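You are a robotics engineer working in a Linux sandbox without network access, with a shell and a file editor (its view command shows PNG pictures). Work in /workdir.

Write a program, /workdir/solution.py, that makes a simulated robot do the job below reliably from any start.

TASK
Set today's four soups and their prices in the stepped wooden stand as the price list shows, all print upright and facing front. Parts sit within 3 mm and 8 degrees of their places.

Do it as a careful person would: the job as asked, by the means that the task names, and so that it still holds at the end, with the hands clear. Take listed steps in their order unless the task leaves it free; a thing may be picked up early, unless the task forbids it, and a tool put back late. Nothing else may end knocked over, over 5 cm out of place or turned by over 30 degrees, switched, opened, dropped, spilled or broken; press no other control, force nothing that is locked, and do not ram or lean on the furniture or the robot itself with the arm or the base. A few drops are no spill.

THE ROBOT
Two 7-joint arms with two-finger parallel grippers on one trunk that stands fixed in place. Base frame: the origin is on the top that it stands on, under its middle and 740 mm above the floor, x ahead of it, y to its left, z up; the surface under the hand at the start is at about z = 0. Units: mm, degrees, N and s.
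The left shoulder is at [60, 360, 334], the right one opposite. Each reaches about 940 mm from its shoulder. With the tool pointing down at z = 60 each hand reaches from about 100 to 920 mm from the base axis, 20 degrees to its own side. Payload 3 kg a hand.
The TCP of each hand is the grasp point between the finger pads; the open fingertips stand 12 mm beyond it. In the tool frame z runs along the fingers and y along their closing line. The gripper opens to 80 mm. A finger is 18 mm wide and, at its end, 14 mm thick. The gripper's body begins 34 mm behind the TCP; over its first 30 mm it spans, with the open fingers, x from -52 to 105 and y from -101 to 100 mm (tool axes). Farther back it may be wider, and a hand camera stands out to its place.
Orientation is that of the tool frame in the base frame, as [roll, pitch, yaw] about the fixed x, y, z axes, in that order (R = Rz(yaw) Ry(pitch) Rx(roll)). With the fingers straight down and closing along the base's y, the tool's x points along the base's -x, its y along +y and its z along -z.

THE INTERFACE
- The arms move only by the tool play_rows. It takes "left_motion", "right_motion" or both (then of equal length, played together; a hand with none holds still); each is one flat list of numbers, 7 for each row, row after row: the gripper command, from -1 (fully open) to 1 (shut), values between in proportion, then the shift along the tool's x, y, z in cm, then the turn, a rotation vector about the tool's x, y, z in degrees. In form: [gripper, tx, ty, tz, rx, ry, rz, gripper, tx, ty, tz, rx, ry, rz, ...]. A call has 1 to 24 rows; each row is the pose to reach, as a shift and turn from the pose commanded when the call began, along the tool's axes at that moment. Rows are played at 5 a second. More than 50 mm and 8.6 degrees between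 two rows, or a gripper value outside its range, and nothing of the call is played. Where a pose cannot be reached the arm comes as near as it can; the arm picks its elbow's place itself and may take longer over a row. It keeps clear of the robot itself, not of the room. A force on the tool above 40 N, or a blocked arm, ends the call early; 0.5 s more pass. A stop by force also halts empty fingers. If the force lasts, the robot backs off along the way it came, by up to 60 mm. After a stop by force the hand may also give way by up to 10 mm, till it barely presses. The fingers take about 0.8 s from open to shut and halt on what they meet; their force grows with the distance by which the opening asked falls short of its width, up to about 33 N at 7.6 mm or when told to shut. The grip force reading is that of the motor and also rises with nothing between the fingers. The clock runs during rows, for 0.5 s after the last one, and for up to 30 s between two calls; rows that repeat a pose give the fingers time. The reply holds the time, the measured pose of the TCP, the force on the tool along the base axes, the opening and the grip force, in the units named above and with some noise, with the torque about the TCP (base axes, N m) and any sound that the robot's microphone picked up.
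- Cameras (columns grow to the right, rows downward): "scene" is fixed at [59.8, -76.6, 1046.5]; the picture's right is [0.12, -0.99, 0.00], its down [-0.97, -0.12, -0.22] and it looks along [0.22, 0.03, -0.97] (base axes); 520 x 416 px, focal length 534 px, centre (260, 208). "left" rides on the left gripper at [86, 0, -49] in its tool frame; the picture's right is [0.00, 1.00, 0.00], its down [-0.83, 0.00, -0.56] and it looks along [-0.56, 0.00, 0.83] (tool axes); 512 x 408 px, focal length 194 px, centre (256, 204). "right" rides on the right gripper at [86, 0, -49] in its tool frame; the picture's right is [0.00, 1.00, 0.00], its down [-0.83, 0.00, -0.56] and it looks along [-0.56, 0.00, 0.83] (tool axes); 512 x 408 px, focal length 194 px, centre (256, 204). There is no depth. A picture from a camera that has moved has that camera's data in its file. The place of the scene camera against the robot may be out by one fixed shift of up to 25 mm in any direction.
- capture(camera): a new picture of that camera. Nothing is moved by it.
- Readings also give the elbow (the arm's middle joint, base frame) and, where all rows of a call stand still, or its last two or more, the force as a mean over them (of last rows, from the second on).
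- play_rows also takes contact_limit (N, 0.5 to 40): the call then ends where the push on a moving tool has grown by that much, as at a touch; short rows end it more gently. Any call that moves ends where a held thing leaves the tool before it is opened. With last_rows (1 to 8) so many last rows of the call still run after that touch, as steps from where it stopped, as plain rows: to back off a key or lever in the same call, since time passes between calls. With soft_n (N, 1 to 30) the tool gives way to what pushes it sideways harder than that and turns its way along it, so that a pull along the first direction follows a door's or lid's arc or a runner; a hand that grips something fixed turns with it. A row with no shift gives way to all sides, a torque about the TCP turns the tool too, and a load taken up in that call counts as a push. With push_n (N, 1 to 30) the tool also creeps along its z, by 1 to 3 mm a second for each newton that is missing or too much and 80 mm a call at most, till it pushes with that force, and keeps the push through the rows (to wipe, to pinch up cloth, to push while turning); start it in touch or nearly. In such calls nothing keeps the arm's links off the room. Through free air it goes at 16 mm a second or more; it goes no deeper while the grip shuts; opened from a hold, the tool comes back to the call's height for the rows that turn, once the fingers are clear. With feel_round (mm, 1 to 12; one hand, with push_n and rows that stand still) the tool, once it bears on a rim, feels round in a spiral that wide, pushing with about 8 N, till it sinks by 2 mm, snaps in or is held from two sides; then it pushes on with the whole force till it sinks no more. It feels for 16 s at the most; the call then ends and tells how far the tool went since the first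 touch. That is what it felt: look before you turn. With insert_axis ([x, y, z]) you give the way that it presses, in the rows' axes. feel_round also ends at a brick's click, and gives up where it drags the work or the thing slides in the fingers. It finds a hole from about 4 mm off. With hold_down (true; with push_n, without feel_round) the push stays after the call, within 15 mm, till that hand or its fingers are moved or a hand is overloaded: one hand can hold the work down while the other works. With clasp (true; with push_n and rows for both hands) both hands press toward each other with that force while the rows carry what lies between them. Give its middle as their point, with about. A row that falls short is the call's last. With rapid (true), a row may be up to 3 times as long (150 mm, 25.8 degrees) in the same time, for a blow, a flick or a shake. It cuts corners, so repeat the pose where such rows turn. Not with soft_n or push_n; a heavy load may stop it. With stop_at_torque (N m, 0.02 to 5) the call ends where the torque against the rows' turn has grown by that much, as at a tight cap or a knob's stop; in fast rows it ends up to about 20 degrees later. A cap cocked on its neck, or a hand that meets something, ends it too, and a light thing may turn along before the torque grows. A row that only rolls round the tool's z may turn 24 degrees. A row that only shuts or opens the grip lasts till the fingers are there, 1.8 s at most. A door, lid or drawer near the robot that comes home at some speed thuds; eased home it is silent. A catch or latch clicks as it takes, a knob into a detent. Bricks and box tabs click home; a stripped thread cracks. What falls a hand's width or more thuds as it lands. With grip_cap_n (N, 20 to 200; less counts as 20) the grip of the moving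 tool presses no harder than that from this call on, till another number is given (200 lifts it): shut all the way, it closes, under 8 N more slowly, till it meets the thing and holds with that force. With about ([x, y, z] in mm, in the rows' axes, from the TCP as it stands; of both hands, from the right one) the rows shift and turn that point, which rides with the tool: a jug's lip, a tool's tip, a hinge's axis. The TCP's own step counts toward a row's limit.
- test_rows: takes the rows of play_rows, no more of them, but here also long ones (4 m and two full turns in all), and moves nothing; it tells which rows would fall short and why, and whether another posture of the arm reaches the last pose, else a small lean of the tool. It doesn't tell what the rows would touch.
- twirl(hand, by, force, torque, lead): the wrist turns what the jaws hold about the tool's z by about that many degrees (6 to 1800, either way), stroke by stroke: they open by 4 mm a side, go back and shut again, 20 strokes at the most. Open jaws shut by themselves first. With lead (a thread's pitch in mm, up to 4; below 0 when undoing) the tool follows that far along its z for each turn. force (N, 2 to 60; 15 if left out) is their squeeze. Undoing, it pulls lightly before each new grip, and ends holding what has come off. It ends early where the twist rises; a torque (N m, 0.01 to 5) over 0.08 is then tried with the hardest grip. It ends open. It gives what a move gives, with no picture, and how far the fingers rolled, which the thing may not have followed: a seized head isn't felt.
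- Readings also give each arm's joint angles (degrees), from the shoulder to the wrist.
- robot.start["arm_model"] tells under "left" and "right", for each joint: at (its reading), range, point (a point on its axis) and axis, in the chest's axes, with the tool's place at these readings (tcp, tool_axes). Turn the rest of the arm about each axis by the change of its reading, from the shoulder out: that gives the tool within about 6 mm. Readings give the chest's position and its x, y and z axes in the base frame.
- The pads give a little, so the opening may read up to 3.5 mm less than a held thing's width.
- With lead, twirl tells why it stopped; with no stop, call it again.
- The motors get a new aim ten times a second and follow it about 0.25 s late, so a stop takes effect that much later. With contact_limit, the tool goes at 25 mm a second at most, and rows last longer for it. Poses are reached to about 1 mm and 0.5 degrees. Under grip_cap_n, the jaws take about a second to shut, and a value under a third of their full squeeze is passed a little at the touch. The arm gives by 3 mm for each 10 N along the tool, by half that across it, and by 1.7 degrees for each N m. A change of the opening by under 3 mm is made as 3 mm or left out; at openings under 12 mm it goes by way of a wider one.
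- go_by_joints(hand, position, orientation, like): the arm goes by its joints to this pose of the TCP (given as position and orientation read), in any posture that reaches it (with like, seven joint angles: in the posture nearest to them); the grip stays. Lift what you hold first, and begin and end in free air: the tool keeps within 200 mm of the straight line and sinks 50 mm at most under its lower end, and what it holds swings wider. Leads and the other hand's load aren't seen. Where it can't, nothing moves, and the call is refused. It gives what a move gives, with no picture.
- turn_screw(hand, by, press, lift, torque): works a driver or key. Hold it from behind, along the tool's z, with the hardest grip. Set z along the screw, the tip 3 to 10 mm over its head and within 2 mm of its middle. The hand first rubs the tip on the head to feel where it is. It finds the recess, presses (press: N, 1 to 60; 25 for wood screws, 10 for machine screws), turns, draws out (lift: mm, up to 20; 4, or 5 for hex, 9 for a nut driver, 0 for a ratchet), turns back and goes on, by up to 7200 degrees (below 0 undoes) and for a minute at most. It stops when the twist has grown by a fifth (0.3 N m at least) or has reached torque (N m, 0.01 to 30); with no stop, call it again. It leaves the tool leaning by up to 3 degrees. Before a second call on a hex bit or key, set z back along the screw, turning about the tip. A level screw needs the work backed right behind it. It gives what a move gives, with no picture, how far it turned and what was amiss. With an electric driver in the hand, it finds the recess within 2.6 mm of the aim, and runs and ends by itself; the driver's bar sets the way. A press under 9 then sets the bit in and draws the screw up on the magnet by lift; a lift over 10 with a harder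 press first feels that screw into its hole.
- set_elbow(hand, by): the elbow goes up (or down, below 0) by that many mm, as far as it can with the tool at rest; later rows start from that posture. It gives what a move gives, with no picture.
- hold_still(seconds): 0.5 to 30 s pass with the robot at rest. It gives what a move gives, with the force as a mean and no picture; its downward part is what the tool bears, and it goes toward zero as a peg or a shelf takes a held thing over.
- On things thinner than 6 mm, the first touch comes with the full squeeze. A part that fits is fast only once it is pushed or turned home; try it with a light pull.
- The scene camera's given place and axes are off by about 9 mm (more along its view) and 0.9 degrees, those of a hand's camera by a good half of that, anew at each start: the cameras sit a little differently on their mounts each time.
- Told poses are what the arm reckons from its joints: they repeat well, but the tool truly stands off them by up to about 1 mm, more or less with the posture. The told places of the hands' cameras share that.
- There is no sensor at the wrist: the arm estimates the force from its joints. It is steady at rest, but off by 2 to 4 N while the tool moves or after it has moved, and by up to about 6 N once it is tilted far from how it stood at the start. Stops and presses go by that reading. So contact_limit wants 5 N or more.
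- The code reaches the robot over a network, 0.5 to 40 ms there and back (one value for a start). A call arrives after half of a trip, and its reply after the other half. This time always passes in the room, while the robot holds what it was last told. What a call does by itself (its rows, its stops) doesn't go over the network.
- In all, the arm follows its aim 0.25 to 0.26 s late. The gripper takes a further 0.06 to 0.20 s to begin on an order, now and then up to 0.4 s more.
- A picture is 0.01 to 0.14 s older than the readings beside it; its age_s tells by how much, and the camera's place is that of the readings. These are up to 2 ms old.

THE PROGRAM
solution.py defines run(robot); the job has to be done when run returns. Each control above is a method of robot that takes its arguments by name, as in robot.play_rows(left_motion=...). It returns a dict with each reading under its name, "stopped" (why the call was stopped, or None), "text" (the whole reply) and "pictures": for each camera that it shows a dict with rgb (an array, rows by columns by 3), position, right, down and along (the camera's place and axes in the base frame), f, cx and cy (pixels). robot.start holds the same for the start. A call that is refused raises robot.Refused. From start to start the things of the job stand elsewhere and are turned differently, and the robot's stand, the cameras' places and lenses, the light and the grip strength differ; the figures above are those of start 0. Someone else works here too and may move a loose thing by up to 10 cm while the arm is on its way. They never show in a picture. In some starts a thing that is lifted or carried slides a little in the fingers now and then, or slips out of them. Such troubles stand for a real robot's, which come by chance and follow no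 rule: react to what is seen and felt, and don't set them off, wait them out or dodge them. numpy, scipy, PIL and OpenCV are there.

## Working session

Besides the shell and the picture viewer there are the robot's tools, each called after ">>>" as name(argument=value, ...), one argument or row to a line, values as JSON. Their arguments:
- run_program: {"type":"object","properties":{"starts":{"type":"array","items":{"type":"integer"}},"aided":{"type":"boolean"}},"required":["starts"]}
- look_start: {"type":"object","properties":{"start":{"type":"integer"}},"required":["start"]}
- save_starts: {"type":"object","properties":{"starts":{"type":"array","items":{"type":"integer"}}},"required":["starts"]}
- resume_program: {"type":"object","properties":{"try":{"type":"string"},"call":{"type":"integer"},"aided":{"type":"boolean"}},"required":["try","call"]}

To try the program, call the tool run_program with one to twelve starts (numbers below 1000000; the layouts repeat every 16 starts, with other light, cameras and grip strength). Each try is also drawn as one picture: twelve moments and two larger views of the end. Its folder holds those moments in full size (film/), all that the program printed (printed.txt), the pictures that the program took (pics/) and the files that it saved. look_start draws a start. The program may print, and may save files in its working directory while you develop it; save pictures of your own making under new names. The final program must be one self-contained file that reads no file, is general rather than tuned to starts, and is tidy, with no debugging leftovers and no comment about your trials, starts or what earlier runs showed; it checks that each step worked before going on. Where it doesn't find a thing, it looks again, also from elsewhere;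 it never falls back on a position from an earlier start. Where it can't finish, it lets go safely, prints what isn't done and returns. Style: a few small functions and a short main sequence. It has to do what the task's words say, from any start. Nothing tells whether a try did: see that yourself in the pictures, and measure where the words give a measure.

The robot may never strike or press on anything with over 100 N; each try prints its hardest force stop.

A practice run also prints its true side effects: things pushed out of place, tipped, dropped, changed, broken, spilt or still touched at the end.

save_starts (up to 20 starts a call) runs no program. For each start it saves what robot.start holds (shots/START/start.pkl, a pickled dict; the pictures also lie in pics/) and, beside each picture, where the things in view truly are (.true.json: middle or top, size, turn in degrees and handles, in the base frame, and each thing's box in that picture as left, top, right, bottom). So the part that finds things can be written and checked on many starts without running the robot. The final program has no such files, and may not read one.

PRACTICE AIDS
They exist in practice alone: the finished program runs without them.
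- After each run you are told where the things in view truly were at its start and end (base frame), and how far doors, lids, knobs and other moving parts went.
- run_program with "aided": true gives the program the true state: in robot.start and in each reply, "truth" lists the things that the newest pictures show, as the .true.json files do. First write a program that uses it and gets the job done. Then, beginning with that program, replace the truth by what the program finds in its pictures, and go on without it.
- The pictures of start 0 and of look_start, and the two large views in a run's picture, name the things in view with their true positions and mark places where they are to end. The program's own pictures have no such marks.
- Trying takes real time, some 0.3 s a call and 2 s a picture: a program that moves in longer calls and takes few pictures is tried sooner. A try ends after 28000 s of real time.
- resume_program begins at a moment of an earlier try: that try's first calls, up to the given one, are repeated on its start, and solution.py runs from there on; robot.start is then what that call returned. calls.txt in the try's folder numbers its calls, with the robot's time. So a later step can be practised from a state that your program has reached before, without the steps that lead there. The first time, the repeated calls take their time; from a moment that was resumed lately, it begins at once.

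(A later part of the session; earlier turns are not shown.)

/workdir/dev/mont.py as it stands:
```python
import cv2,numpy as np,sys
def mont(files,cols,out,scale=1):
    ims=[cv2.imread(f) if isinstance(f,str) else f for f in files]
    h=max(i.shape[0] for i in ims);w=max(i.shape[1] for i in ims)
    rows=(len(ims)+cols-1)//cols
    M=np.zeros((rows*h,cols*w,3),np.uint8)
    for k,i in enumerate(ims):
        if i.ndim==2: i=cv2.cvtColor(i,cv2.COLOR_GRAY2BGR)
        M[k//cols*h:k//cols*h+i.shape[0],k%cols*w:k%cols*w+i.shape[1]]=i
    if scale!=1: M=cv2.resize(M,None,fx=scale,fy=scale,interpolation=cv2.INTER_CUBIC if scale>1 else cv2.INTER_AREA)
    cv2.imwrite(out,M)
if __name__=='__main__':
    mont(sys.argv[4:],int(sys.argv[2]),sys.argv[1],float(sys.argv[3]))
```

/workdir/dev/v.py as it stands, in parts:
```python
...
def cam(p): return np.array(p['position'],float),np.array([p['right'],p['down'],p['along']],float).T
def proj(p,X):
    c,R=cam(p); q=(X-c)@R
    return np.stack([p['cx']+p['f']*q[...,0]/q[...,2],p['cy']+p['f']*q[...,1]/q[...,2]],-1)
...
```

View /workdir/dev/a.png

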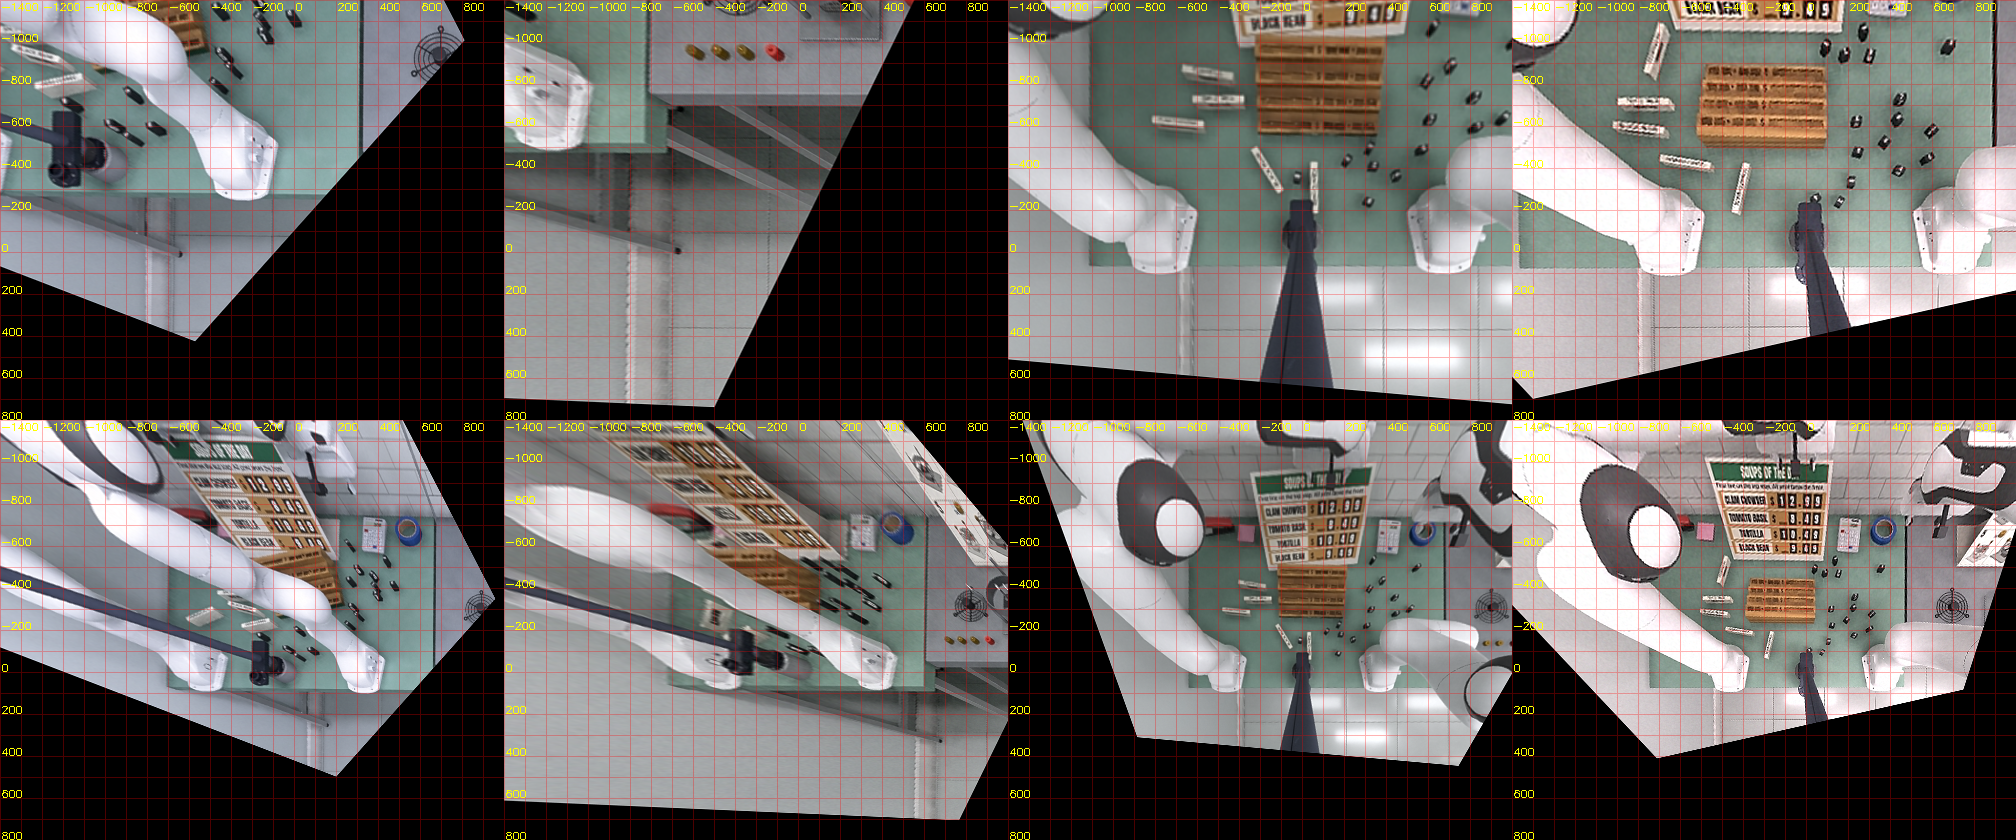

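```bash
cd /workdir; mkdir -p src; cat > src/a_geo.py <<'E'
"""Sets the day's soups and prices in the stepped stand as the price list shows.

Lengths are in mm, angles in degrees, poses are 4 x 4 matrices in the base frame.
The frame of a part has x along its print, -y out of its front and z out of its top.
"""
import itertools
from types import SimpleNamespace

import cv2
import numpy as np
from PIL import Image, ImageDraw, ImageFont
from scipy import ndimage
from scipy.spatial.transform import Rotation


class Trouble(Exception):
    """A step did not work out."""


# ------------------------------------------------------------------ geometry

def turn(axis, degrees):
    """Poses turned about the coordinate axis 0, 1 or 2."""
    a = np.radians(np.asarray(degrees, float))
    i, j = (axis + 1) % 3, (axis + 2) % 3
    t = np.tile(np.eye(4), a.shape + (1, 1))
    t[..., i, i] = t[..., j, j] = np.cos(a)
    t[..., j, i], t[..., i, j] = np.sin(a), -np.sin(a)
    return t


def shift(x=0.0, y=0.0, z=0.0):
    t = np.eye(4)
    t[:3, 3] = x, y, z
    return t


def pose(position, axes):
    t = shift(*position)
    t[:3, :3] = axes
    return t


def twist(v):
    """The pose for a shift v[:3] and a rotation vector v[3:]."""
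    return pose(v[:3], Rotation.from_rotvec(v[3:], degrees=True).as_matrix())


def between(a, b):
    """The shift and rotation vector that lead from pose a to pose b, in the axes of a."""
    t = inverse(a) @ b
    return np.r_[t[:3, 3], Rotation.from_matrix(t[:3, :3]).as_rotvec(degrees=True)]


def apply(t, points):
    return np.asarray(points, float) @ t[..., :3, :3].swapaxes(-1, -2) + (t[:3, 3] if t.ndim == 2 else t[..., None, :3, 3])


def unit(v):
    return v / np.maximum(norm(v, axis=-1, keepdims=True), 1e-9)


def box(x, y, z, frame=np.eye(4)):
    """A box, as its middle's pose and its half sizes, from its three ranges in a frame."""
    ranges = np.array([x, y, z], float)
    return frame @ shift(*ranges.mean(1)), np.ptp(ranges, axis=1) / 2


def stack(boxes):
    return np.array([b[0] for b in boxes]), np.array([b[1] for b in boxes])


def point_gaps(points, poses, halves):
    """Signed distances from points (..., n, 3) to boxes (..., m): shape (..., n, m)."""
    offset = points[..., None, :, :] - poses[..., :, None, :3, 3]
    out = np.abs(offset @ poses[..., :3, :3]) - halves[:, None]
    return (norm(np.maximum(out, 0), axis=-1) + np.minimum(out.max(-1), 0)).swapaxes(-1, -2)


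def box_gaps(poses, halves, obstacles, far=30.0):
    """For each set of moving boxes (n, k) the least gap of each box to the obstacles, up to far."""
    where, size = obstacles
    gaps = np.full(poses.shape[:2], far)
    rough = point_gaps(poses[..., :3, 3], where, size) - norm(halves, axis=1)[:, None]
    n, k, m = np.nonzero(rough < far)
    a, b = poses[n, k, :3, :3].swapaxes(1, 2), where[m, :3, :3].swapaxes(1, 2)
    crossed = np.cross(a[:, :, None], b[:, None]).reshape(-1, 9, 3)
    crossed = np.where(norm(crossed, axis=2, keepdims=True) > 1e-3, unit(crossed), a[:, :1])
    axes = np.concatenate([a, b, crossed], 1)
    apart = np.abs(axes @ (poses[n, k, :3, 3] - where[m, :3, 3])[..., None])
    apart -= np.abs(axes @ a.swapaxes(1, 2)) @ halves[k, :, None] + np.abs(axes @ b.swapaxes(1, 2)) @ size[m, :, None]
    np.minimum.at(gaps, (n, k), apart.max(1)[:, 0])
    return gaps


inverse, norm = np.linalg.inv, np.linalg.norm

E
cat > src/b_arm.py <<'E'

# ------------------------------------------------------------------ the robot's body

JOINT_AXES = 2, 1, 2, 1, 2, 1, 2
UPPER_ARM, FOREARM, WRIST = np.array([82.5, 0, 316]), np.array([-82.5, 0, 384]), np.array([-88.0, 0, 207])
LINK_BALLS = np.array([  # joint, middle, radius
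    (0, 0, -62, 0, 64), (0, 0, 62, 0, 64), (2, 0, 0, 100, 64), (2, 0, 0, 170, 62), (2, 0, 0, 235, 62),
    (2, 45, 35, 285, 60), (3, 0, 52, 0, 60), (3, 0, -52, 0, 60), (3, -50, -30, 40, 60), (3, -82, 0, 100, 60),
    (3, -82, 0, 160, 60), (4, 0, 35, -170, 52), (4, 0, 72, -120, 40), (4, 0, 80, -65, 42), (4, 0, 70, 0, 56),
    (4, 0, 5, 0, 56), (5, -88, 0, -30, 52), (5, -88, 0, 20, 52), (6, 0, 0, 65, 50)], float)
UPPER_BALLS, FORE_BALLS, WRIST_BALLS = slice(0, 5), slice(9, 14), slice(14, None)
FOOT_BALLS = np.array([(0, 0, -325, 77), (0, 0, -270, 73), (0, 0, -205, 66), (0, 0, -140, 62), (0, 0, -75, 68)], float)
MAST_BALLS = np.array([(-0.205 * (z - 100), 0, z, 24) for z in range(120, 850, 30)]
                      + [(-130, 0, z, 110) for z in (940, 1040)], float)
MAST_BOXES = [box((-115, 74), (-30, 30), (80, 114)), box((-38, 38), (-38, 38), (0, 90))] \
    + [box((-51, 51), (-28, 28), (0, 52), turn(2, a)) for a in (0, 60, 120)]
TIP = 12.0
FINGERS = 4  # the first so many of the hand's boxes


def hand_boxes(opening):
    """The gripper and its camera in the tool frame."""
    inner = opening / 2
    tips = [box((-9, 9), (s * inner, s * (inner + 14)), (-12, TIP)) for s in (-1, 1)]
    roots = [box((-11, 11), (s * (inner + 4), s * (inner + 27)), (-36, -12)) for s in (-1, 1)]
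    return tips + roots + [box((-22, 22), (-102, 102), (-60, -34)), box((-31, 31), (-102, 102), (-125, -55)),
                           box((-54, -25), (-24, 24), (-90, -45)), box((25, 70), (-10, 10), (-104, -68)),
                           box((64, 110), (-17, 17), (-90, -44)), box((-60, 60), (-90, 90), (-165, -115))]


class Arm:
    """Kinematics of one arm, and the state of its hand."""

    def __init__(self, name, start):
        model = start["arm_model"][name]
        mirror = np.sign(model["axis"][0][2])
        self.name = name
        self.shoulder = np.add(model["point"][0], start["chest position"])
        self.signs = np.array([mirror, 1] * 3 + [mirror])
        self.low, self.high = np.array(model["range"]).T
        self.rest = np.array([0, -5, 0, 55, 0, 85, 0.0])
        self.foot_balls = FOOT_BALLS + np.r_[self.shoulder, 0]
        foot = shift(*self.shoulder[:2])
        self.foot_boxes = [box((-160, 20), (-104, 104), (0, 20), foot), box((-150, 5), (-82, 82), (0, 115), foot)]
        self.mount_error = np.eye(4)
        self.opening = 80.0
        self.load = None

    def frames(self, q):
        """The poses after each joint and of the tool, for postures (n, 7): shape (n, 8, 4, 4)."""
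        steps = self.shoulder, (0, 0, 0), (0, 0, 0), UPPER_ARM, FOREARM, (0, 0, 0), (WRIST[0], 0, 0)
        out = [np.eye(4)]
        for step, axis, angle in zip(steps, JOINT_AXES, (np.atleast_2d(q) * self.signs).T):
            out.append(out[-1] @ shift(*step) @ turn(axis, angle))
        return np.stack(out[1:] + [out[-1] @ shift(z=WRIST[2])], 1)

    def tool(self, q):
        return self.frames(q)[0, -1]

    def balls(self, frames):
        links = frames[:, LINK_BALLS[:, 0].astype(int)]
        return (links[..., :3, :3] @ LINK_BALLS[:, 1:4, None])[..., 0] + links[..., :3, 3]

    def slack(self, q):
        return np.minimum(q - self.low, self.high - q)

    def postures(self, tool, step=4.0):
        """All postures that give this tool pose, sampled along the last joint."""
        q7 = np.repeat(np.arange(self.low[6], self.high[6], step) * self.signs[6], 2)
        r6 = (tool @ turn(2, -q7))[:, :3, :3]
        wrist = tool[:3, 3] - r6 @ WRIST - self.shoulder
        a, b = norm(UPPER_ARM), norm(FOREARM)
        bend = np.arctan2(*UPPER_ARM[::2]) - np.arctan2(*FOREARM[::2])
        with np.errstate(invalid="ignore"):
            q4 = np.degrees(bend + np.arccos(((wrist ** 2).sum(1) - a * a - b * b) / (2 * a * b)))
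            in4, in6 = turn(1, -q4)[:, :3, :3] @ UPPER_ARM + FOREARM, (wrist[:, None] @ r6)[:, 0]
            q5 = np.degrees(np.arcsin(-in6[:, 1] / in4[:, 0]))
            q5[1::2] = 180 - q5[1::2]
            q6 = np.degrees(np.arctan2(in4[:, 0] * np.cos(np.radians(q5)), in4[:, 2]) - np.arctan2(in6[:, 0], in6[:, 2]))
            r3 = r6 @ (turn(1, -q6) @ turn(2, -q5) @ turn(1, -q4))[:, :3, :3]
            q1, q2, q3 = np.degrees([np.arctan2(r3[:, 1, 2], r3[:, 0, 2]), np.arccos(r3[:, 2, 2]),
                                     np.arctan2(r3[:, 2, 1], -r3[:, 2, 0])])
            q = np.r_[np.c_[q1, q2, q3, q4, q5, q6, q7], np.c_[q1 + 180, -q2, q3 + 180, q4, q5, q6, q7]] * self.signs
            q = (q - self.low) % 360 + self.low
            return q[self.slack(q).min(1) > 0]

    def follow(self, q, tool):
        """The postures through which a straight move of the tool leads, or None where it can't."""
        begin = self.tool(q)
        way = between(begin, tool)
        path = [np.array(q, float)]
        for part in np.linspace(0, 1, 3 + int(max(norm(way[:3]) / 25, norm(way[3:]) / 8)))[1:]:
            goal, q = begin @ twist(way * part), path[-1]
            for _ in range(3):
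                frames = self.frames(q)[0]
                axes = frames[np.arange(7), :3, JOINT_AXES] * self.signs[:, None]
                jacobian = np.c_[np.radians(np.cross(axes, frames[7, :3, 3] - frames[:7, :3, 3])), axes].T
                error = (between(frames[7], goal).reshape(2, 3) @ frames[7, :3, :3].T).ravel()
                q = q + jacobian.T @ np.linalg.solve(jacobian @ jacobian.T + 1e-3 * np.eye(6), error)
            if self.slack(q).min() < 1 or np.abs(error).max() > 0.5 or np.abs(q - path[-1]).max() > 30:
                return None
            path.append(q)
        return np.array(path)

    def strain(self, q):
        """How awkward postures are."""
        near_end = (np.maximum(18 - self.slack(q), 0) ** 2).sum(-1) / 4
        return near_end + np.abs(q) @ [0.15, 0.15, 0.25, 0, 0.35, 0, 0] + 2 * np.maximum(60 - q[..., 3], 0)

E
cat src/a_geo.py src/b_arm.py > dev/m.py; python3 - <<'E'
import sys; sys.path.insert(0,'dev')
from v import *
import m
o=[]
for s in (1,12,2,7,9,5):
    st=pickle.load(open(f'shots/{s}/start.pkl','rb')); p=st['pictures']['scene']; im=cv2.resize(p['rgb'][...,::-1],None,fx=1.3,fy=1.3)
    B=[m.MAST_BALLS]; X=list(m.MAST_BOXES)
    for h in ('left','right'):
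        a=m.Arm(h,st); q=np.array(st[h+'_joint angles']); F=a.frames(q); T=F[0,-1]
        Q=a.postures(T); err=max(np.abs(a.tool(x)-T).max() for x in Q); print(len(Q),err,np.abs(Q-q).max(1).min(), a.follow(q,m.shift(z=-100)@T)[-1].round(1))
        B+= [np.c_[a.balls(F)[0],m.LINK_BALLS[:,4]],a.foot_balls]; X+=a.foot_boxes+[(T@b[0],b[1]) for b in m.hand_boxes(80)]
    c,R=cam(p)
    for b in np.concatenate(B):
        d=(b[:3]-c)@R[:,2]
        if d>300: cv2.circle(im,tuple(np.int32(proj(p,b[:3])*1.3)),int(1.3*p['f']*b[3]/d),(0,0,255),1)
    for T,hf in X:
        C=np.array([(i,j,k) for i in(-1,1) for j in(-1,1) for k in (-1,1)]); U=np.int32(proj(p,m.apply(T,C*hf))*1.3)
        for i in range(8):
            for j in range(i):
                if np.abs(C[i]-C[j]).sum()==2: cv2.line(im,tuple(U[i]),tuple(U[j]),(255,0,0),1)
    o.append(im)
mont(o,3,'dev/a.png')
E
```

```text
32 5.400124791776761e-13 7.07073731482127 [ 22.2  30.7   5.8 100.2  -3.9  49.3  29.6]
50 5.684341886080801e-13 0.3385883861529244 [-17.8  -7.    1.2 150.5   0.2  36.5 -16.7]
49 4.689582056016661e-13 22.28476315376331 [ 31.8   1.    5.  127.1  -0.2  51.9  37. ]
50 1.5916157281026244e-12 50.201866847955 [  1.3  12.2  -1.2 135.    0.4  33.   -0.2]
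27 3.694822225952521e-13 2.1620536660202445 [ 37.4  25.9   4.4 100.1  -2.4  54.1  42.9]
56 3.979039320256561e-13 0.33280394947282765 [ -4.6 -35.6  -0.5 165.9  -0.4  49.7  -4.8]
39 6.252776074688882e-13 14.02499344946574 [ 27.4  15.9   5.3 111.8  -1.9  52.3  33.6]
53 5.684341886080801e-13 4.999038085740676 [ -3.8  -9.4   1.7 155.    0.5  34.4  -2.6]
45 3.979039320256561e-13 2.645628445026529 [  4.9   8.1   2.2 118.5  -0.4  53.4   7.3]
48 3.865352482534945e-12 53.35480668319404 [ 13.9   7.3   4.7 124.9  -0.8  47.9  19. ]
34 4.902744876744691e-13 2.6314507761666732 [ 34.7  25.1   4.1 109.   -2.5  45.9  40.2]
52 4.547473508864641e-13 4.948348434404899 [-19.1  -9.7   0.8 151.4   0.2  38.4 -18.5]
```

View /workdir/dev/a.png

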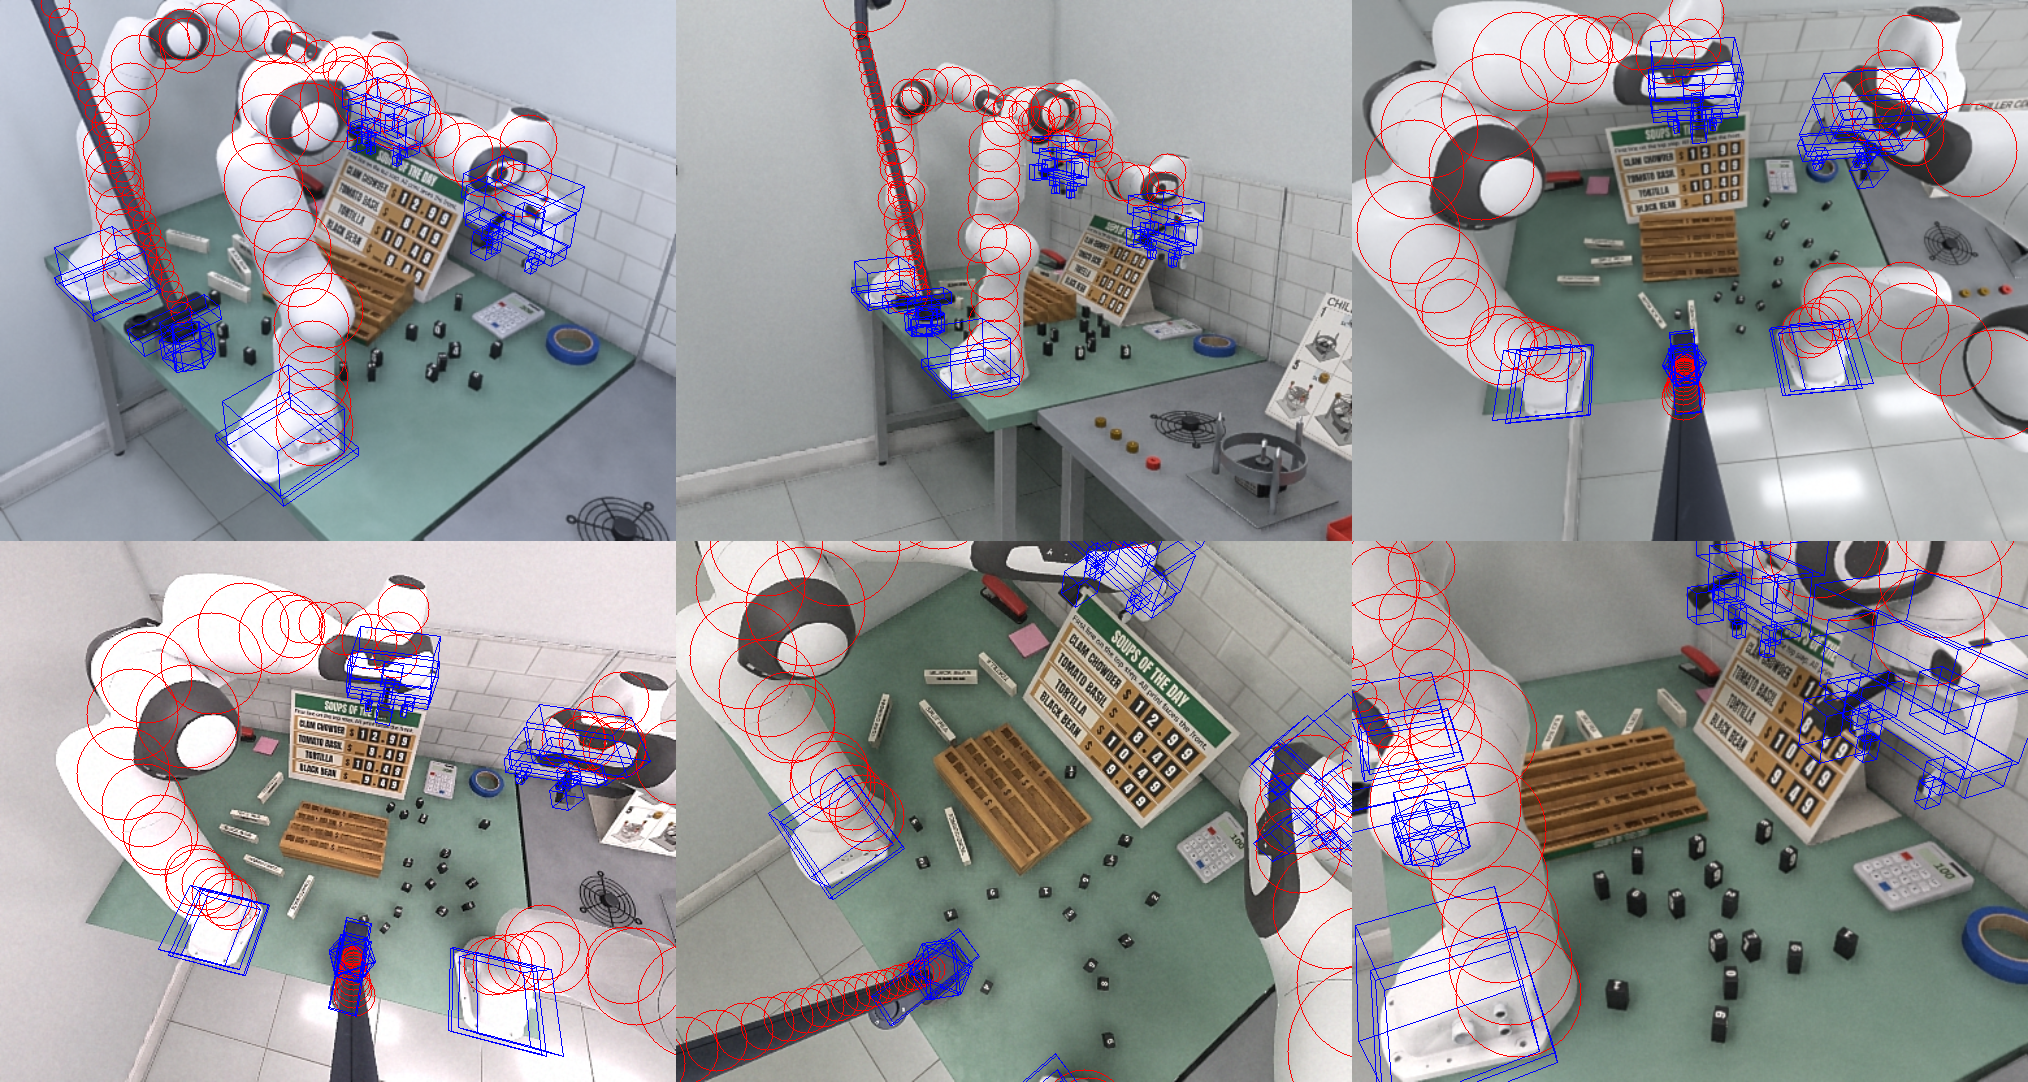

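```bash
cd /workdir; cat > src/c_rig.py <<'E'

# ------------------------------------------------------------------ moving

DOWN = np.diag([-1.0, 1, -1, 1])
CAMERA_PLACE = np.array([86.0, 0, -49])
GAZE = 20.0  # the middle of a hand camera's free view leans so far from the tool's z
TRAVEL_GAP = 12.0


class Rig:
    """The robot with its latest readings, moved so that it keeps clear of what is known to be there."""

    def __init__(self, robot, world):
        self.robot, self.world, self.reading = robot, world, robot.start
        self.arms = [Arm(name, robot.start) for name in ("right", "left")]
        self.random = np.random.default_rng(0)

    def call(self, control, **arguments):
        try:
            self.reading = getattr(self.robot, control)(**arguments)
        except self.robot.Refused as refusal:
            raise Trouble(f"{control} was refused: {refusal}")
        return self.reading["stopped"]

    def other(self, arm):
        return self.arms[arm is self.arms[0]]

    def joints(self, arm):
        return np.array(self.reading[arm.name + "_joint angles"])

    def tool(self, arm):
        axes = Rotation.from_euler("xyz", self.reading[arm.name + "_orientation"], degrees=True).as_matrix()
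        return pose(self.reading[arm.name + "_position"], axes)

    def scene(self, arm, opening=None, load=None, without=(), as_is=False):
        """What an arm carries and what it has to avoid; the other arm is taken as resting unless as_is."""
        other = self.other(arm)
        frames = other.frames(self.joints(other) if as_is else other.rest)
        boxes = self.world.boxes(without) + MAST_BOXES + arm.foot_boxes + other.foot_boxes
        boxes += [(frames[0, -1] @ where, half) for where, half in hand_boxes(80)]
        balls = np.r_[MAST_BALLS, other.foot_balls, np.c_[other.balls(frames)[0], LINK_BALLS[:, 4]]]
        hand = hand_boxes(arm.opening if opening is None else opening) + ([load] if load else [])
        return SimpleNamespace(boxes=stack(boxes), balls=balls, hand=stack(hand))

    def hand_gaps(self, arm, tools, scene):
        """The room to spare around the hand at these tool poses."""
        poses, halves = tools[:, None] @ scene.hand[0], scene.hand[1]
        balls = np.r_[scene.balls, arm.foot_balls]
        to_balls = (point_gaps(balls[:, :3], poses, halves) - balls[:, 3:]).min((1, 2))
        return np.minimum(box_gaps(poses, halves, scene.boxes).min(1), to_balls)

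    def link_gaps(self, arm, q, scene):
        """The room to spare around the arm's links in these postures."""
        frames = arm.frames(q)
        middles, radii = arm.balls(frames), LINK_BALLS[:, 4]

        def to_balls(mine, others, sizes):
            return (norm(middles[:, mine, None] - others, axis=-1) - radii[mine, None] - sizes).min((1, 2))

        def to_hand(mine):
            gaps = point_gaps(middles[:, mine], frames[:, -1:] @ scene.hand[0], scene.hand[1])
            return (gaps - radii[mine, None]).min((1, 2))

        return np.min([(point_gaps(middles, *scene.boxes) - radii[:, None]).min((1, 2)),
                       to_balls(slice(None), scene.balls[:, :3], scene.balls[:, 3]) - 10,
                       to_balls(slice(11, None), arm.foot_balls[:, :3], arm.foot_balls[:, 3]),
                       to_balls(WRIST_BALLS, middles[:, None, UPPER_BALLS], radii[UPPER_BALLS]),
                       to_hand(UPPER_BALLS), to_hand(FORE_BALLS) + 10], 0)

    def gaps(self, arm, q, scene):
        return np.minimum(self.hand_gaps(arm, arm.frames(q)[:, -1], scene), self.link_gaps(arm, q, scene))

    def postures(self, arm, tool, scene, gap=TRAVEL_GAP):
        """The free postures for a tool pose, easiest first, with their costs."""
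        q = arm.postures(tool)
        q = q[arm.slack(q).min(1) > 3]
        if not len(q):
            return q, np.zeros(0)
        gaps = self.link_gaps(arm, q, scene)
        costs = arm.strain(q) + np.maximum(40 - gaps, 0)
        order = [i for i in np.argsort(costs) if gaps[i] > gap]
        return q[order], costs[order]

    def route(self, arm, goal, scene):
        """Postures to pass on a free way to the goal posture."""
        begin = self.joints(arm)
        need = min(TRAVEL_GAP, self.gaps(arm, [begin, goal], scene).min() - 0.5)

        def free(a, b):
            q = np.linspace(a, b, 3 + int(np.abs(b - a).max() / 3))
            return all(self.gaps(arm, q[first::4], scene).min() > need for first in (2, 0, 1, 3) if first < len(q))

        def raised(q):
            paths = [arm.follow(q, shift(z=z) @ arm.tool(q)) for z in (70, 150)]
            return [path[-1] for path in paths if path is not None]

        if free(begin, goal):
            return [goal]
        trees = [(begin, [])], [(goal, [goal])]
        seeds = raised(begin) + raised(goal) + [(begin + goal) / 2 + [0, -20, 0, -10, 0, 0, 0]]
        for count in range(400):
            spread = 10 + count / 6
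            q = seeds[count] if count < len(seeds) else self.random.normal(
                begin + (goal - begin) * self.random.uniform() + [0, -15, 0, -15, 0, 0, 0], spread)
            if arm.slack(q).min() < 3 or self.gaps(arm, q, scene)[0] <= need:
                continue
            joined = [next((way + [q] for end, way in sorted(tree, key=lambda node: norm(node[0] - q))[:2]
                            if free(end, q)), None) for tree in trees]
            if all(joined):
                way = [begin] + joined[0] + joined[1][-2::-1]
                for i in range(len(way) - 2, 0, -1):
                    if free(way[i - 1], way[i + 1]):
                        del way[i]
                return way[1:]
            for tree, way in zip(trees, joined):
                if way:
                    tree.append((q, way))
        raise Trouble(f"no free way for the {arm.name} arm")

    def hop(self, arm, a, b):
        """Go by the joints from posture a to b, in legs that keep the tool near a straight line."""
        places = arm.frames(np.linspace(a, b, 9))[:, -1, :3, 3]
        bow = norm(places - np.linspace(places[0], places[-1], 9), axis=1).max()
        if bow > 140 or places[:, 2].min() < places[::8, 2].min() - 35:
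            self.hop(arm, a, (a + b) / 2)
            return self.hop(arm, (a + b) / 2, b)
        tool = arm.tool(b)
        stopped = self.call("go_by_joints", hand=arm.name, position=tool[:3, 3].tolist(), like=b.tolist(),
                            orientation=Rotation.from_matrix(tool[:3, :3]).as_euler("xyz", degrees=True).tolist())
        if stopped:
            raise Trouble(stopped)

    def travel(self, arm, goal):
        """Bring the arm through free air into a posture, after the other one has made room."""
        other = self.other(arm)
        if goal is not arm.rest:
            self.rest(other)
        load = arm.load and (arm.load.in_hand, arm.load.half)
        for q in self.route(arm, goal, self.scene(arm, load=load, as_is=True)):
            self.hop(arm, self.joints(arm), q)

    def rest(self, arm):
        if norm(self.tool(arm)[:3, 3] - arm.tool(arm.rest)[:3, 3]) > 30:
            self.travel(arm, arm.rest)

    def rows(self, arm, goal, stride):
        way = between(self.tool(arm), goal)
        count = int(min(24, np.ceil(max(norm(way[:3]) / stride, norm(way[3:]) / 6, 1))))
        return [value for part in np.linspace(0, 1, count + 1)[1:]
                for value in (1 - arm.opening / 40, *(way[:3] * part / 10).tolist(), *(way[3:] * part).tolist())]

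    def slide(self, arm, goal, stride=30.0, **limits):
        """Move the tool straight to a pose; tells why it was stopped, if it was."""
        return self.call("play_rows", **{arm.name + "_motion": self.rows(arm, goal, stride)}, **limits)

    def can_slide(self, arm, goal):
        reply = self.robot.test_rows(**{arm.name + "_motion": self.rows(arm, goal, 30.0)})
        return "fall short" not in reply["text"]

    def grip(self, arm, opening):
        arm.opening = float(opening)
        self.call("play_rows", **{arm.name + "_motion": [1 - arm.opening / 40, 0, 0, 0, 0, 0, 0] * 2})
        return self.reading[arm.name + "_opening"]

    def picture(self, arm):
        shot = self.robot.capture(camera=arm.name)["pictures"][arm.name]
        return View(shot, arm, self.tool(arm))

    def look(self, target, distances, slants, yaws, arms=None):
        """Take a picture of a point from the easiest of these viewpoints; None if there is none."""
        options = []
        for arm in arms or self.arms:
            scene, now = self.scene(arm), self.joints(arm)
            for rank, (distance, slant) in enumerate(itertools.product(distances, slants)):
                for yaw in yaws:
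                    tool = viewpoint(target, distance, slant, yaw)
                    if self.hand_gaps(arm, tool[None], scene)[0] > TRAVEL_GAP + 3:
                        q, costs = self.postures(arm, tool, scene)
                        costs = costs + 15 * rank + 0.1 * np.abs(q - now).sum(1)
                        options += [(costs.min(), arm, q[costs.argmin()])] if len(q) else []
        for _, arm, q in sorted(options, key=lambda option: option[0])[:3]:
            try:
                self.travel(arm, q)
                return self.picture(arm)
            except Trouble as trouble:
                print("viewpoint given up:", trouble)


def viewpoint(target, distance, slant, yaw):
    """The tool pose whose camera sees the target while looking toward yaw, slant degrees off the vertical."""
    tool = turn(2, yaw) @ DOWN @ turn(1, GAZE - slant)
    gaze = turn(1, -GAZE)[:3, 2]
    return shift(*target) @ tool @ shift(*(-distance * gaze - CAMERA_PLACE))

E
cat > dev/collect.py <<'E'
import pickle, time
class View:
    def __init__(s,shot,arm,tool): s.d=dict(shot,name=arm.name,tool=tool)
class W:
    def __init__(s,st):
        s.b=[box((-70,900),(-1500,1500),(-100,0)),box((730,900),(-1500,1500),(0,2000)),box((-900,900),(540,900),(0,2000)),box((0,900),(-1500,-620),(0,330)),box((0,700),(-700,600),(0,40))]
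        s.b+=[box((-151,151),(-100,100),(0,90),shift(*st['centre'][:2])@turn(2,st['yaw'])), box((0,200),(-500,500),(0,330),shift(480)@turn(1,22))]
    def boxes(s,without=()): return list(s.b)
def run(robot):
    st=[t for t in robot.start['truth'] if t['name']=='price stand'][0]
    rig=Rig(robot,W(st)); R,L=rig.arms; log=[]; truth=list(robot.start['truth'])
    oc=rig.call
    def call(control,**kw):
        t=time.time(); t0=rig.reading['time']; q0=rig.joints(R if kw.get('hand')=='right' else L); r=oc(control,**kw)
        if control=='go_by_joints':
            q=np.array(rig.reading[kw['hand']+'_joint angles']); print('go',kw['hand'],'dq',np.round(np.array(kw['like'])-q0),'err',np.round(q-kw['like'],1),'dt',round(rig.reading['time']-t0,1),r)
        return r
    rig.call=call
    rows=[float(v) for k in range(1,5) for v in (-1,2*k,0,-4*k,0,0,0)]
    rig.call('play_rows',left_motion=rows,right_motion=rows)
    def snap(tag,*a,**k):
        t=time.process_time(); v=rig.look(*a,**k); print(tag,a[0],v and v.d['name'],round(time.process_time()-t,1))
        if v: log.append(dict(v.d,tag=tag))
    c=np.array(st['centre'][:2]+[55.])
    for arm,y in ((L,200),(R,-220)):
        snap('over',(330,y,0),[520],[5,15],[0,-20,20],[arm])
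    for arm in (R,L):
        for yaw,sl in ((0,35),(90,20),(180,5),(270,20)):
            snap('stand',c,[230,280],[sl,20],[yaw,yaw-25,yaw+25],[arm])
    for y in (-70,70):
        snap('list',(600,c[1]+y,110),[260,300],[45],[0],[L])
    for y in (400,220,40,-140,-320,-480):
        for x in ((150,430) if y in (400,40,-320) else (430,150)):
            snap('grid',(x,np.clip(y+c[1]*.4,-520,520),0),[240,290,350],[20,35],np.arange(0,360,45))
    for a in rig.arms: rig.rest(a)
    log.append(dict(robot.capture(camera='scene')['pictures']['scene'],name='scene',tag='scene'))
    pickle.dump(dict(log=log,truth=truth,start={k:v for k,v in robot.start.items()}),open('log.pkl','wb'))
E
cat src/a_geo.py src/b_arm.py src/c_rig.py dev/collect.py > solution.py
```

```text
(no output)
```

>>> run_program(
  starts=[0],
  aided=true,
)

```text
start 0: the program ran to its end; ended at 122 s after 77 calls; force stops 0; side effects: none; picture: runs/005_start0/film.png
truly, at the start (base frame, mm): price stand middle [237.0, -7.0, 44.0], turned -177.0 degrees; clam chowder name bar middle [150.0, 207.0, 18.0], turned 81.0 degrees; number two block middle [88.0, -213.0, 18.0], turned -111.0 degrees; number nine block middle [517.0, -345.0, 18.0], turned 124.0 degrees; number nine block middle [358.0, -356.0, 18.0], turned 164.0 degrees; tomato basil name bar middle [294.0, 262.0, 18.0], turned -88.0 degrees; number eight block middle [381.0, -169.0, 18.0], turned -57.0 degrees; number four block middle [327.0, -277.0, 18.0], turned 93.0 degrees; number nine block middle [446.0, -334.0, 18.0], turned -149.0 degrees; tortilla name bar middle [508.0, 236.0, 18.0], turned -30.0 degrees; number one block middle [493.0, -247.0, 18.0], turned -114.0 degrees; number zero block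 middle [324.0, -160.0, 18.0], turned -66.0 degrees; number four block middle [218.0, -274.0, 18.0], turned -86.0 degrees; number nine block middle [217.0, -232.0, 18.0], turned -82.0 degrees; black bean name bar middle [461.0, 16.0, 18.0], turned -57.0 degrees; number nine block middle [372.0, -313.0, 18.0], turned -168.0 degrees
truly, at the end (base frame, mm): price stand middle [237.0, -7.0, 44.0], turned -177.0 degrees; clam chowder name bar middle [150.0, 207.0, 18.0], turned 81.0 degrees; number one block middle [113.0, -455.0, 18.0], turned 66.0 degrees; number two block middle [88.0, -213.0, 18.0], turned -111.0 degrees; number nine block middle [517.0, -345.0, 18.0], turned 124.0 degrees; number nine block middle [358.0, -356.0, 18.0], turned 164.0 degrees; tomato basil name bar middle [294.0, 262.0, 18.0], turned -88.0 degrees; number eight block middle [381.0, -169.0, 18.0], turned -57.0 degrees; number four block middle [327.0, -277.0, 18.0], turned 93.0 degrees; number nine block middle [446.0, -334.0, 18.0], turned -149.0 degrees; tortilla name bar middle [508.0, 236.0, 18.0], turned -30.0 degrees; number one block middle [493.0, -247.0, 18.0], turned -114.0 degrees; number zero block middle [324.0, -160.0, 18.0], turned -66.0 degrees; number four block middle [218.0, -274.0, 18.0], turned -86.0 degrees; number nine block middle [217.0, -232.0, 18.0], turned -82.0 degrees; black bean name bar middle [461.0, 16.0, 18.0], turned -57.0 degrees
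  0.7 -0.4 -0.5] dt 1.7 None
grid (150, np.float64(37.2), 0) right 0.4
go right dq [-30.  20.  -0. -26.  -3.   7.  16.] err [-0.1  0.1  0.2 -0.3 -0.2  0.2  0.1] dt 2.2 None
grid (430, np.float64(37.2), 0) right 0.4
go right dq [ -3. -17. -14.  22.   0.  -6.  28.] err [-4.9  0.3  5.  -0.2  1.  -0.  -0.7] dt 2.6 None
grid (430, np.float64(-142.8), 0) right 0.4
go right dq [-17.  -1.   2. -47.   0.  25. -15.] err [ 8.4 -0.1 -8.  -0.1 -1.1  0.   0.7] dt 2.3 None
go right dq [-26.  -1.  10. -47.   1.  25. -16.] err [ 2.2  0.4 -1.9 -0.8 -0.2  0.6  0.4] dt 2.1 None
go left dq [ 36.   7.   4.  39.  -1. -23.  -4.] err [-16.2  -0.1  16.4   0.5  -0.6  -0.3   0.4] dt 1.8 None
go left dq [ 52.   7. -12.  39.   0. -23.  -5.] err [-0.1  0.   0.1 -0.1  0.2  0.1 -0.2] dt 2.3 None
grid (150, np.float64(-142.8), 0) left 0.2
go left dq [-14.  21. -10. -44.  13.  10. -17.] err [ 0.1  0.1 -0.2 -0.2  0.2  0.3 -0.1] dt 2.1 None
viewpoint given up: go_by_joints was refused: it found no way there; nothing moved
go left dq [  4.  -8.  16.  20.   1.  -6. -42.] err [-1.4  0.2  1.6  0.2 -0.6 -0.3  0. ] dt 1.8 None
grid (150, np.float64(-322.8), 0) left 0.1
go left dq [-31. -14.  -7. -28.  -6.  22.  34.] err [ 0.6 -0.1 -0.4  0.3  0.1 -0.4  0. ] dt 2.7 None
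go left dq [-32. -14.  -7. -28.  -6.  22.  34.] err [ 12.2  -0.3 -10.2   0.6  -2.2  -0.5   0.9] dt 2.4 None
go right dq [  4.  -4.  -1.  53.  -1. -26.   3.] err [-3.1  0.1  2.9 -0.1  0.5  0.  -0.4] dt 2.9 None
go right dq [  7.  -4.  -4.  53.  -1. -26.   4.] err [-2.   0.1  2.3  0.1  0.8 -0.3 -0.5] dt 2.3 None
grid (430, np.float64(-322.8), 0) right 0.3
go right dq [-24.   3.  -1.  -3.   0.   0.  20.] err [ 0.3 -0.1 -0.5  0.1 -0.1 -0.2  0.2] dt 1.7 None
grid (430, np.float64(-482.8), 0) right 0.2
go right dq [ -0. -10.   0.  -3.  -0.  13.   0.] err [ 0.1 -0.   0.1 -0.1 -0.2  0.  -0.1] dt 1.1 None
go right dq [ 16.  15.   3. -98.   2.  39. -27.] err [-1.7 -0.2  1.5  0.5  0.3 -0.4 -0.1] dt 3.5 None
go left dq [ 28.  25.  11.   4.   3. -11. -31.] err [ 0.   0.5  0.5 -0.6 -0.8  0.1  0.4] dt 1.5 None
go left dq [ 28.  25.  11.   5.   4. -11. -31.] err [-0.5  0.8  1.  -0.9 -0.9  0.3  0.4] dt 1.6 None
grid (150, np.float64(-482.8), 0) left 0.1
go left dq [ 1. -1.  0. -9. -0.  9.  1.] err [-0.3  0.   0.4  0.2 -0.4 -0.1  0.1] dt 1.8 None
go left dq [-34. -25.  -7.  -0.  -1.   6.  30.] err [ 0.6  0.1 -1.1 -0.2  0.8  0.1 -0.2] dt 1.9 None
go left dq [-34. -25.  -6.   0.  -2.   6.  30.] err [ 12.7  -0.2 -11.1   0.1  -1.7  -0.2   0.9] dt 1.6 None
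```

```bash
cd /workdir; cat runs/005_start0/printed.txt | cut -c1-150 | head -48; python3 - <<'E'
import sys; sys.path.insert(0,'dev')
from v import *
L=pickle.load(open('runs/005_start0/log.pkl','rb'))['log']
mont([p['rgb'][...,::-1] for p in L[:25]],5,'dev/a.png',.75)
E
```

```text
go right dq [ -0.  18.   0. -66.   0.   4.  -0.] err [ 0.2  0.  -0.2  0.   0.1  0.2 -0.2] dt 2.7 None
go left dq [-16. -35.  -3.  38.   4.  12. -40.] err [ 0.2  0.1 -0.1 -0.1 -0.  -0.   0.1] dt 1.8 None
over (330, 200, 0) left 0.1
go left dq [-25.  25.  -3. -74.  -3. -11.  -7.] err [ 3.6  0.  -3.1  0.1 -0.6  0.   0.4] dt 2.9 None
go right dq [ 19. -27.   6.  75.   4.  11.   3.] err [-0.8 -0.2  0.6  0.1  0.3 -0.2 -0.3] dt 2.9 None
over (330, -220, 0) right 0.1
go right dq [ 13.  12.  38.  24.  -6. -53.  96.] err [-0.8 -0.2  0.9  0.1  0.3 -0.1 -0.5] dt 3.0 None
stand [237.  -7.  55.] right 0.1
go right dq [  22.    5.  -33.   -0.    6.   -1. -104.] err [-0.9 -0.1  0.9  0.   0.3 -0.1 -0.1] dt 3.3 None
stand [237.  -7.  55.] right 0.1
go right dq [  6.   1.   6.  -0. -20.   2. -64.] err [ 0.3  0.1 -0.2 -0.1 -0.5  0.1  0.6] dt 2.4 None
stand [237.  -7.  55.] right 0.1
go right dq [   7.   -4.  -20.    3.   15.   -3. -113.] err [ 0.2 -0.  -0.2  0.1  0.1 -0.2 -0.2] dt 3.5 None
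stand [237.  -7.  55.] right 0.1
go right dq [-33.   6.   1. -51.   0.  22.  91.] err [ 1.1  0.1 -1.  -0.1 -0.2  0.2  0.1] dt 2.9 None
go right dq [-34.   6.   2. -50.   1.  21.  90.] err [ 6.2  0.1 -5.3 -0.2 -1.2  0.3  0.5] dt 2.9 None
go left dq [ 11.  -7.  27.  48.  -0. -21.  49.] err [ 3.5  0.3 -2.9  0.1 -1.  -0.2  0.7] dt 2.1 None
go left dq [  7.  -7.  29.  48.   1. -21.  49.] err [-0.4 -0.3  0.4  0.2  0.5 -0.3 -0.6] dt 2.1 None
stand [237.  -7.  55.] left 0.1
go left dq [-21. -10.  11.  -0.  35.   6.   5.] err [-1.6 -1.2  1.6 -0.2  1.5  0.8 -1. ] dt 1.7 None
stand [237.  -7.  55.] left 0.1
go left dq [  19.   11.   -7.   -0.  -34.   -7. -183.] err [ 1.9  1.  -2.  -0.1 -1.9  0.1  1.3] dt 5.1 None
stand [237.  -7.  55.] left 0.1
go left dq [ 30.   5. -42.   1.   4.  -1.  27.] err [-0.2 -0.1  0.2  0.1  0.4 -0.  -0.2] dt 2.0 None
stand [237.  -7.  55.] left 0.1
go left dq [ -2.  24. -18. -34. -33.  -4. 120.] err [ 0.9 -0.  -0.9  0.   0.   0.   0. ] dt 3.7 None
list (600, np.float64(-77.0), 110) left 0.0
go left dq [ -8. -15.  -4.  19.  -3.  -8.  -8.] err [ 0.3  0.1 -0.2 -0.1 -0.3  0.1  0.1] dt 2.1 None
list (600, np.float64(63.0), 110) left 0.0
go left dq [-46.  -0.  11. -82.  31.  55. -59.] err [ 4.6 -0.1 -3.8  0.2 -0.8 -0.1  0.5] dt 3.1 None
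go right dq [ 23.  17.  16.  20.   1. -17. -31.] err [-3.6  0.   4.1  0.1 -0.9 -0.   0.3] dt 2.3 None
go right dq [ 26.  17.  12.  19.   2. -17. -31.] err [-1.1  0.3  1.3 -0.  -0.8  0.1  0.6] dt 2.2 None
grid (150, np.float64(397.2), 0) right 0.1
go right dq [-25. -17. -14. -20.   0.  17.  30.] err [ 3.7 -0.2 -4.5  0.1  1.2 -0.  -0.7] dt 1.9 None
go right dq [-29. -17.  -9. -20.  -1.  17.  31.] err [ 9.2  0.  -8.2 -0.2 -1.1  0.1  0.5] dt 1.5 None
go left dq [ -4.  -4.   1.  52.  -0. -26.  -3.] err [ 2.3 -0.1 -2.1  0.3 -0.5 -0.4  0.2] dt 2.9 None
go left dq [ -6.  -4.   3.  52.   0. -26.  -3.] err [ 0.8 -0.1 -0.8  0.2 -0.4 -0.4  0.2] dt 2.3 None
grid (430, np.float64(397.2), 0) left 0.2
go left dq [ 18.   4.  10.  -5.   3.   1. -20.] err [-0.3 -0.1  0.3  0.2  0.2 -0.2 -0.4] dt 2.3 None
grid (430, np.float64(217.2), 0) left 0.3
go left dq [  0. -10.  -0.  -3.   1.  13.  -1.] err [-0.  -0.1 -0.   0.1 -0.  -0.2  0.1] dt 2.0 None
go left dq [-15.  14.  -6. -98.  -3.  39.  26.] err [ 2.1 -0.1 -1.8  0.2 -0.4 -0.1  0. ] dt 3.5 None
go right dq [ 25.   8.  15.  42.  -0. -34.  -5.] err [-6.4  0.   6.5 -0.1 -0.5  0.2  0.4] dt 2.7 None
go right dq [ 31.   8.   8.  42.   0. -34.  -5.] err [-3.5  0.4  3.3 -0.2 -2.5  0.2  2.1] dt 2.6 None
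grid (150, np.float64(217.2), 0) right 0.2
go right dq [ 20. -18. -22.  15.   5.  16.  -6.] err [-2.3 -0.   2.3  0.1  0.7 -0.4 -0.5] dt 1.7 None
grid (150, np.float64(37.2), 0) right 0.4
go right dq [-30.  20.  -0. -26.  -3.   7.  16.] err [-0.1  0.1  0.2 -0.3 -0.2  0.2  0.1] dt 2.2 None
```

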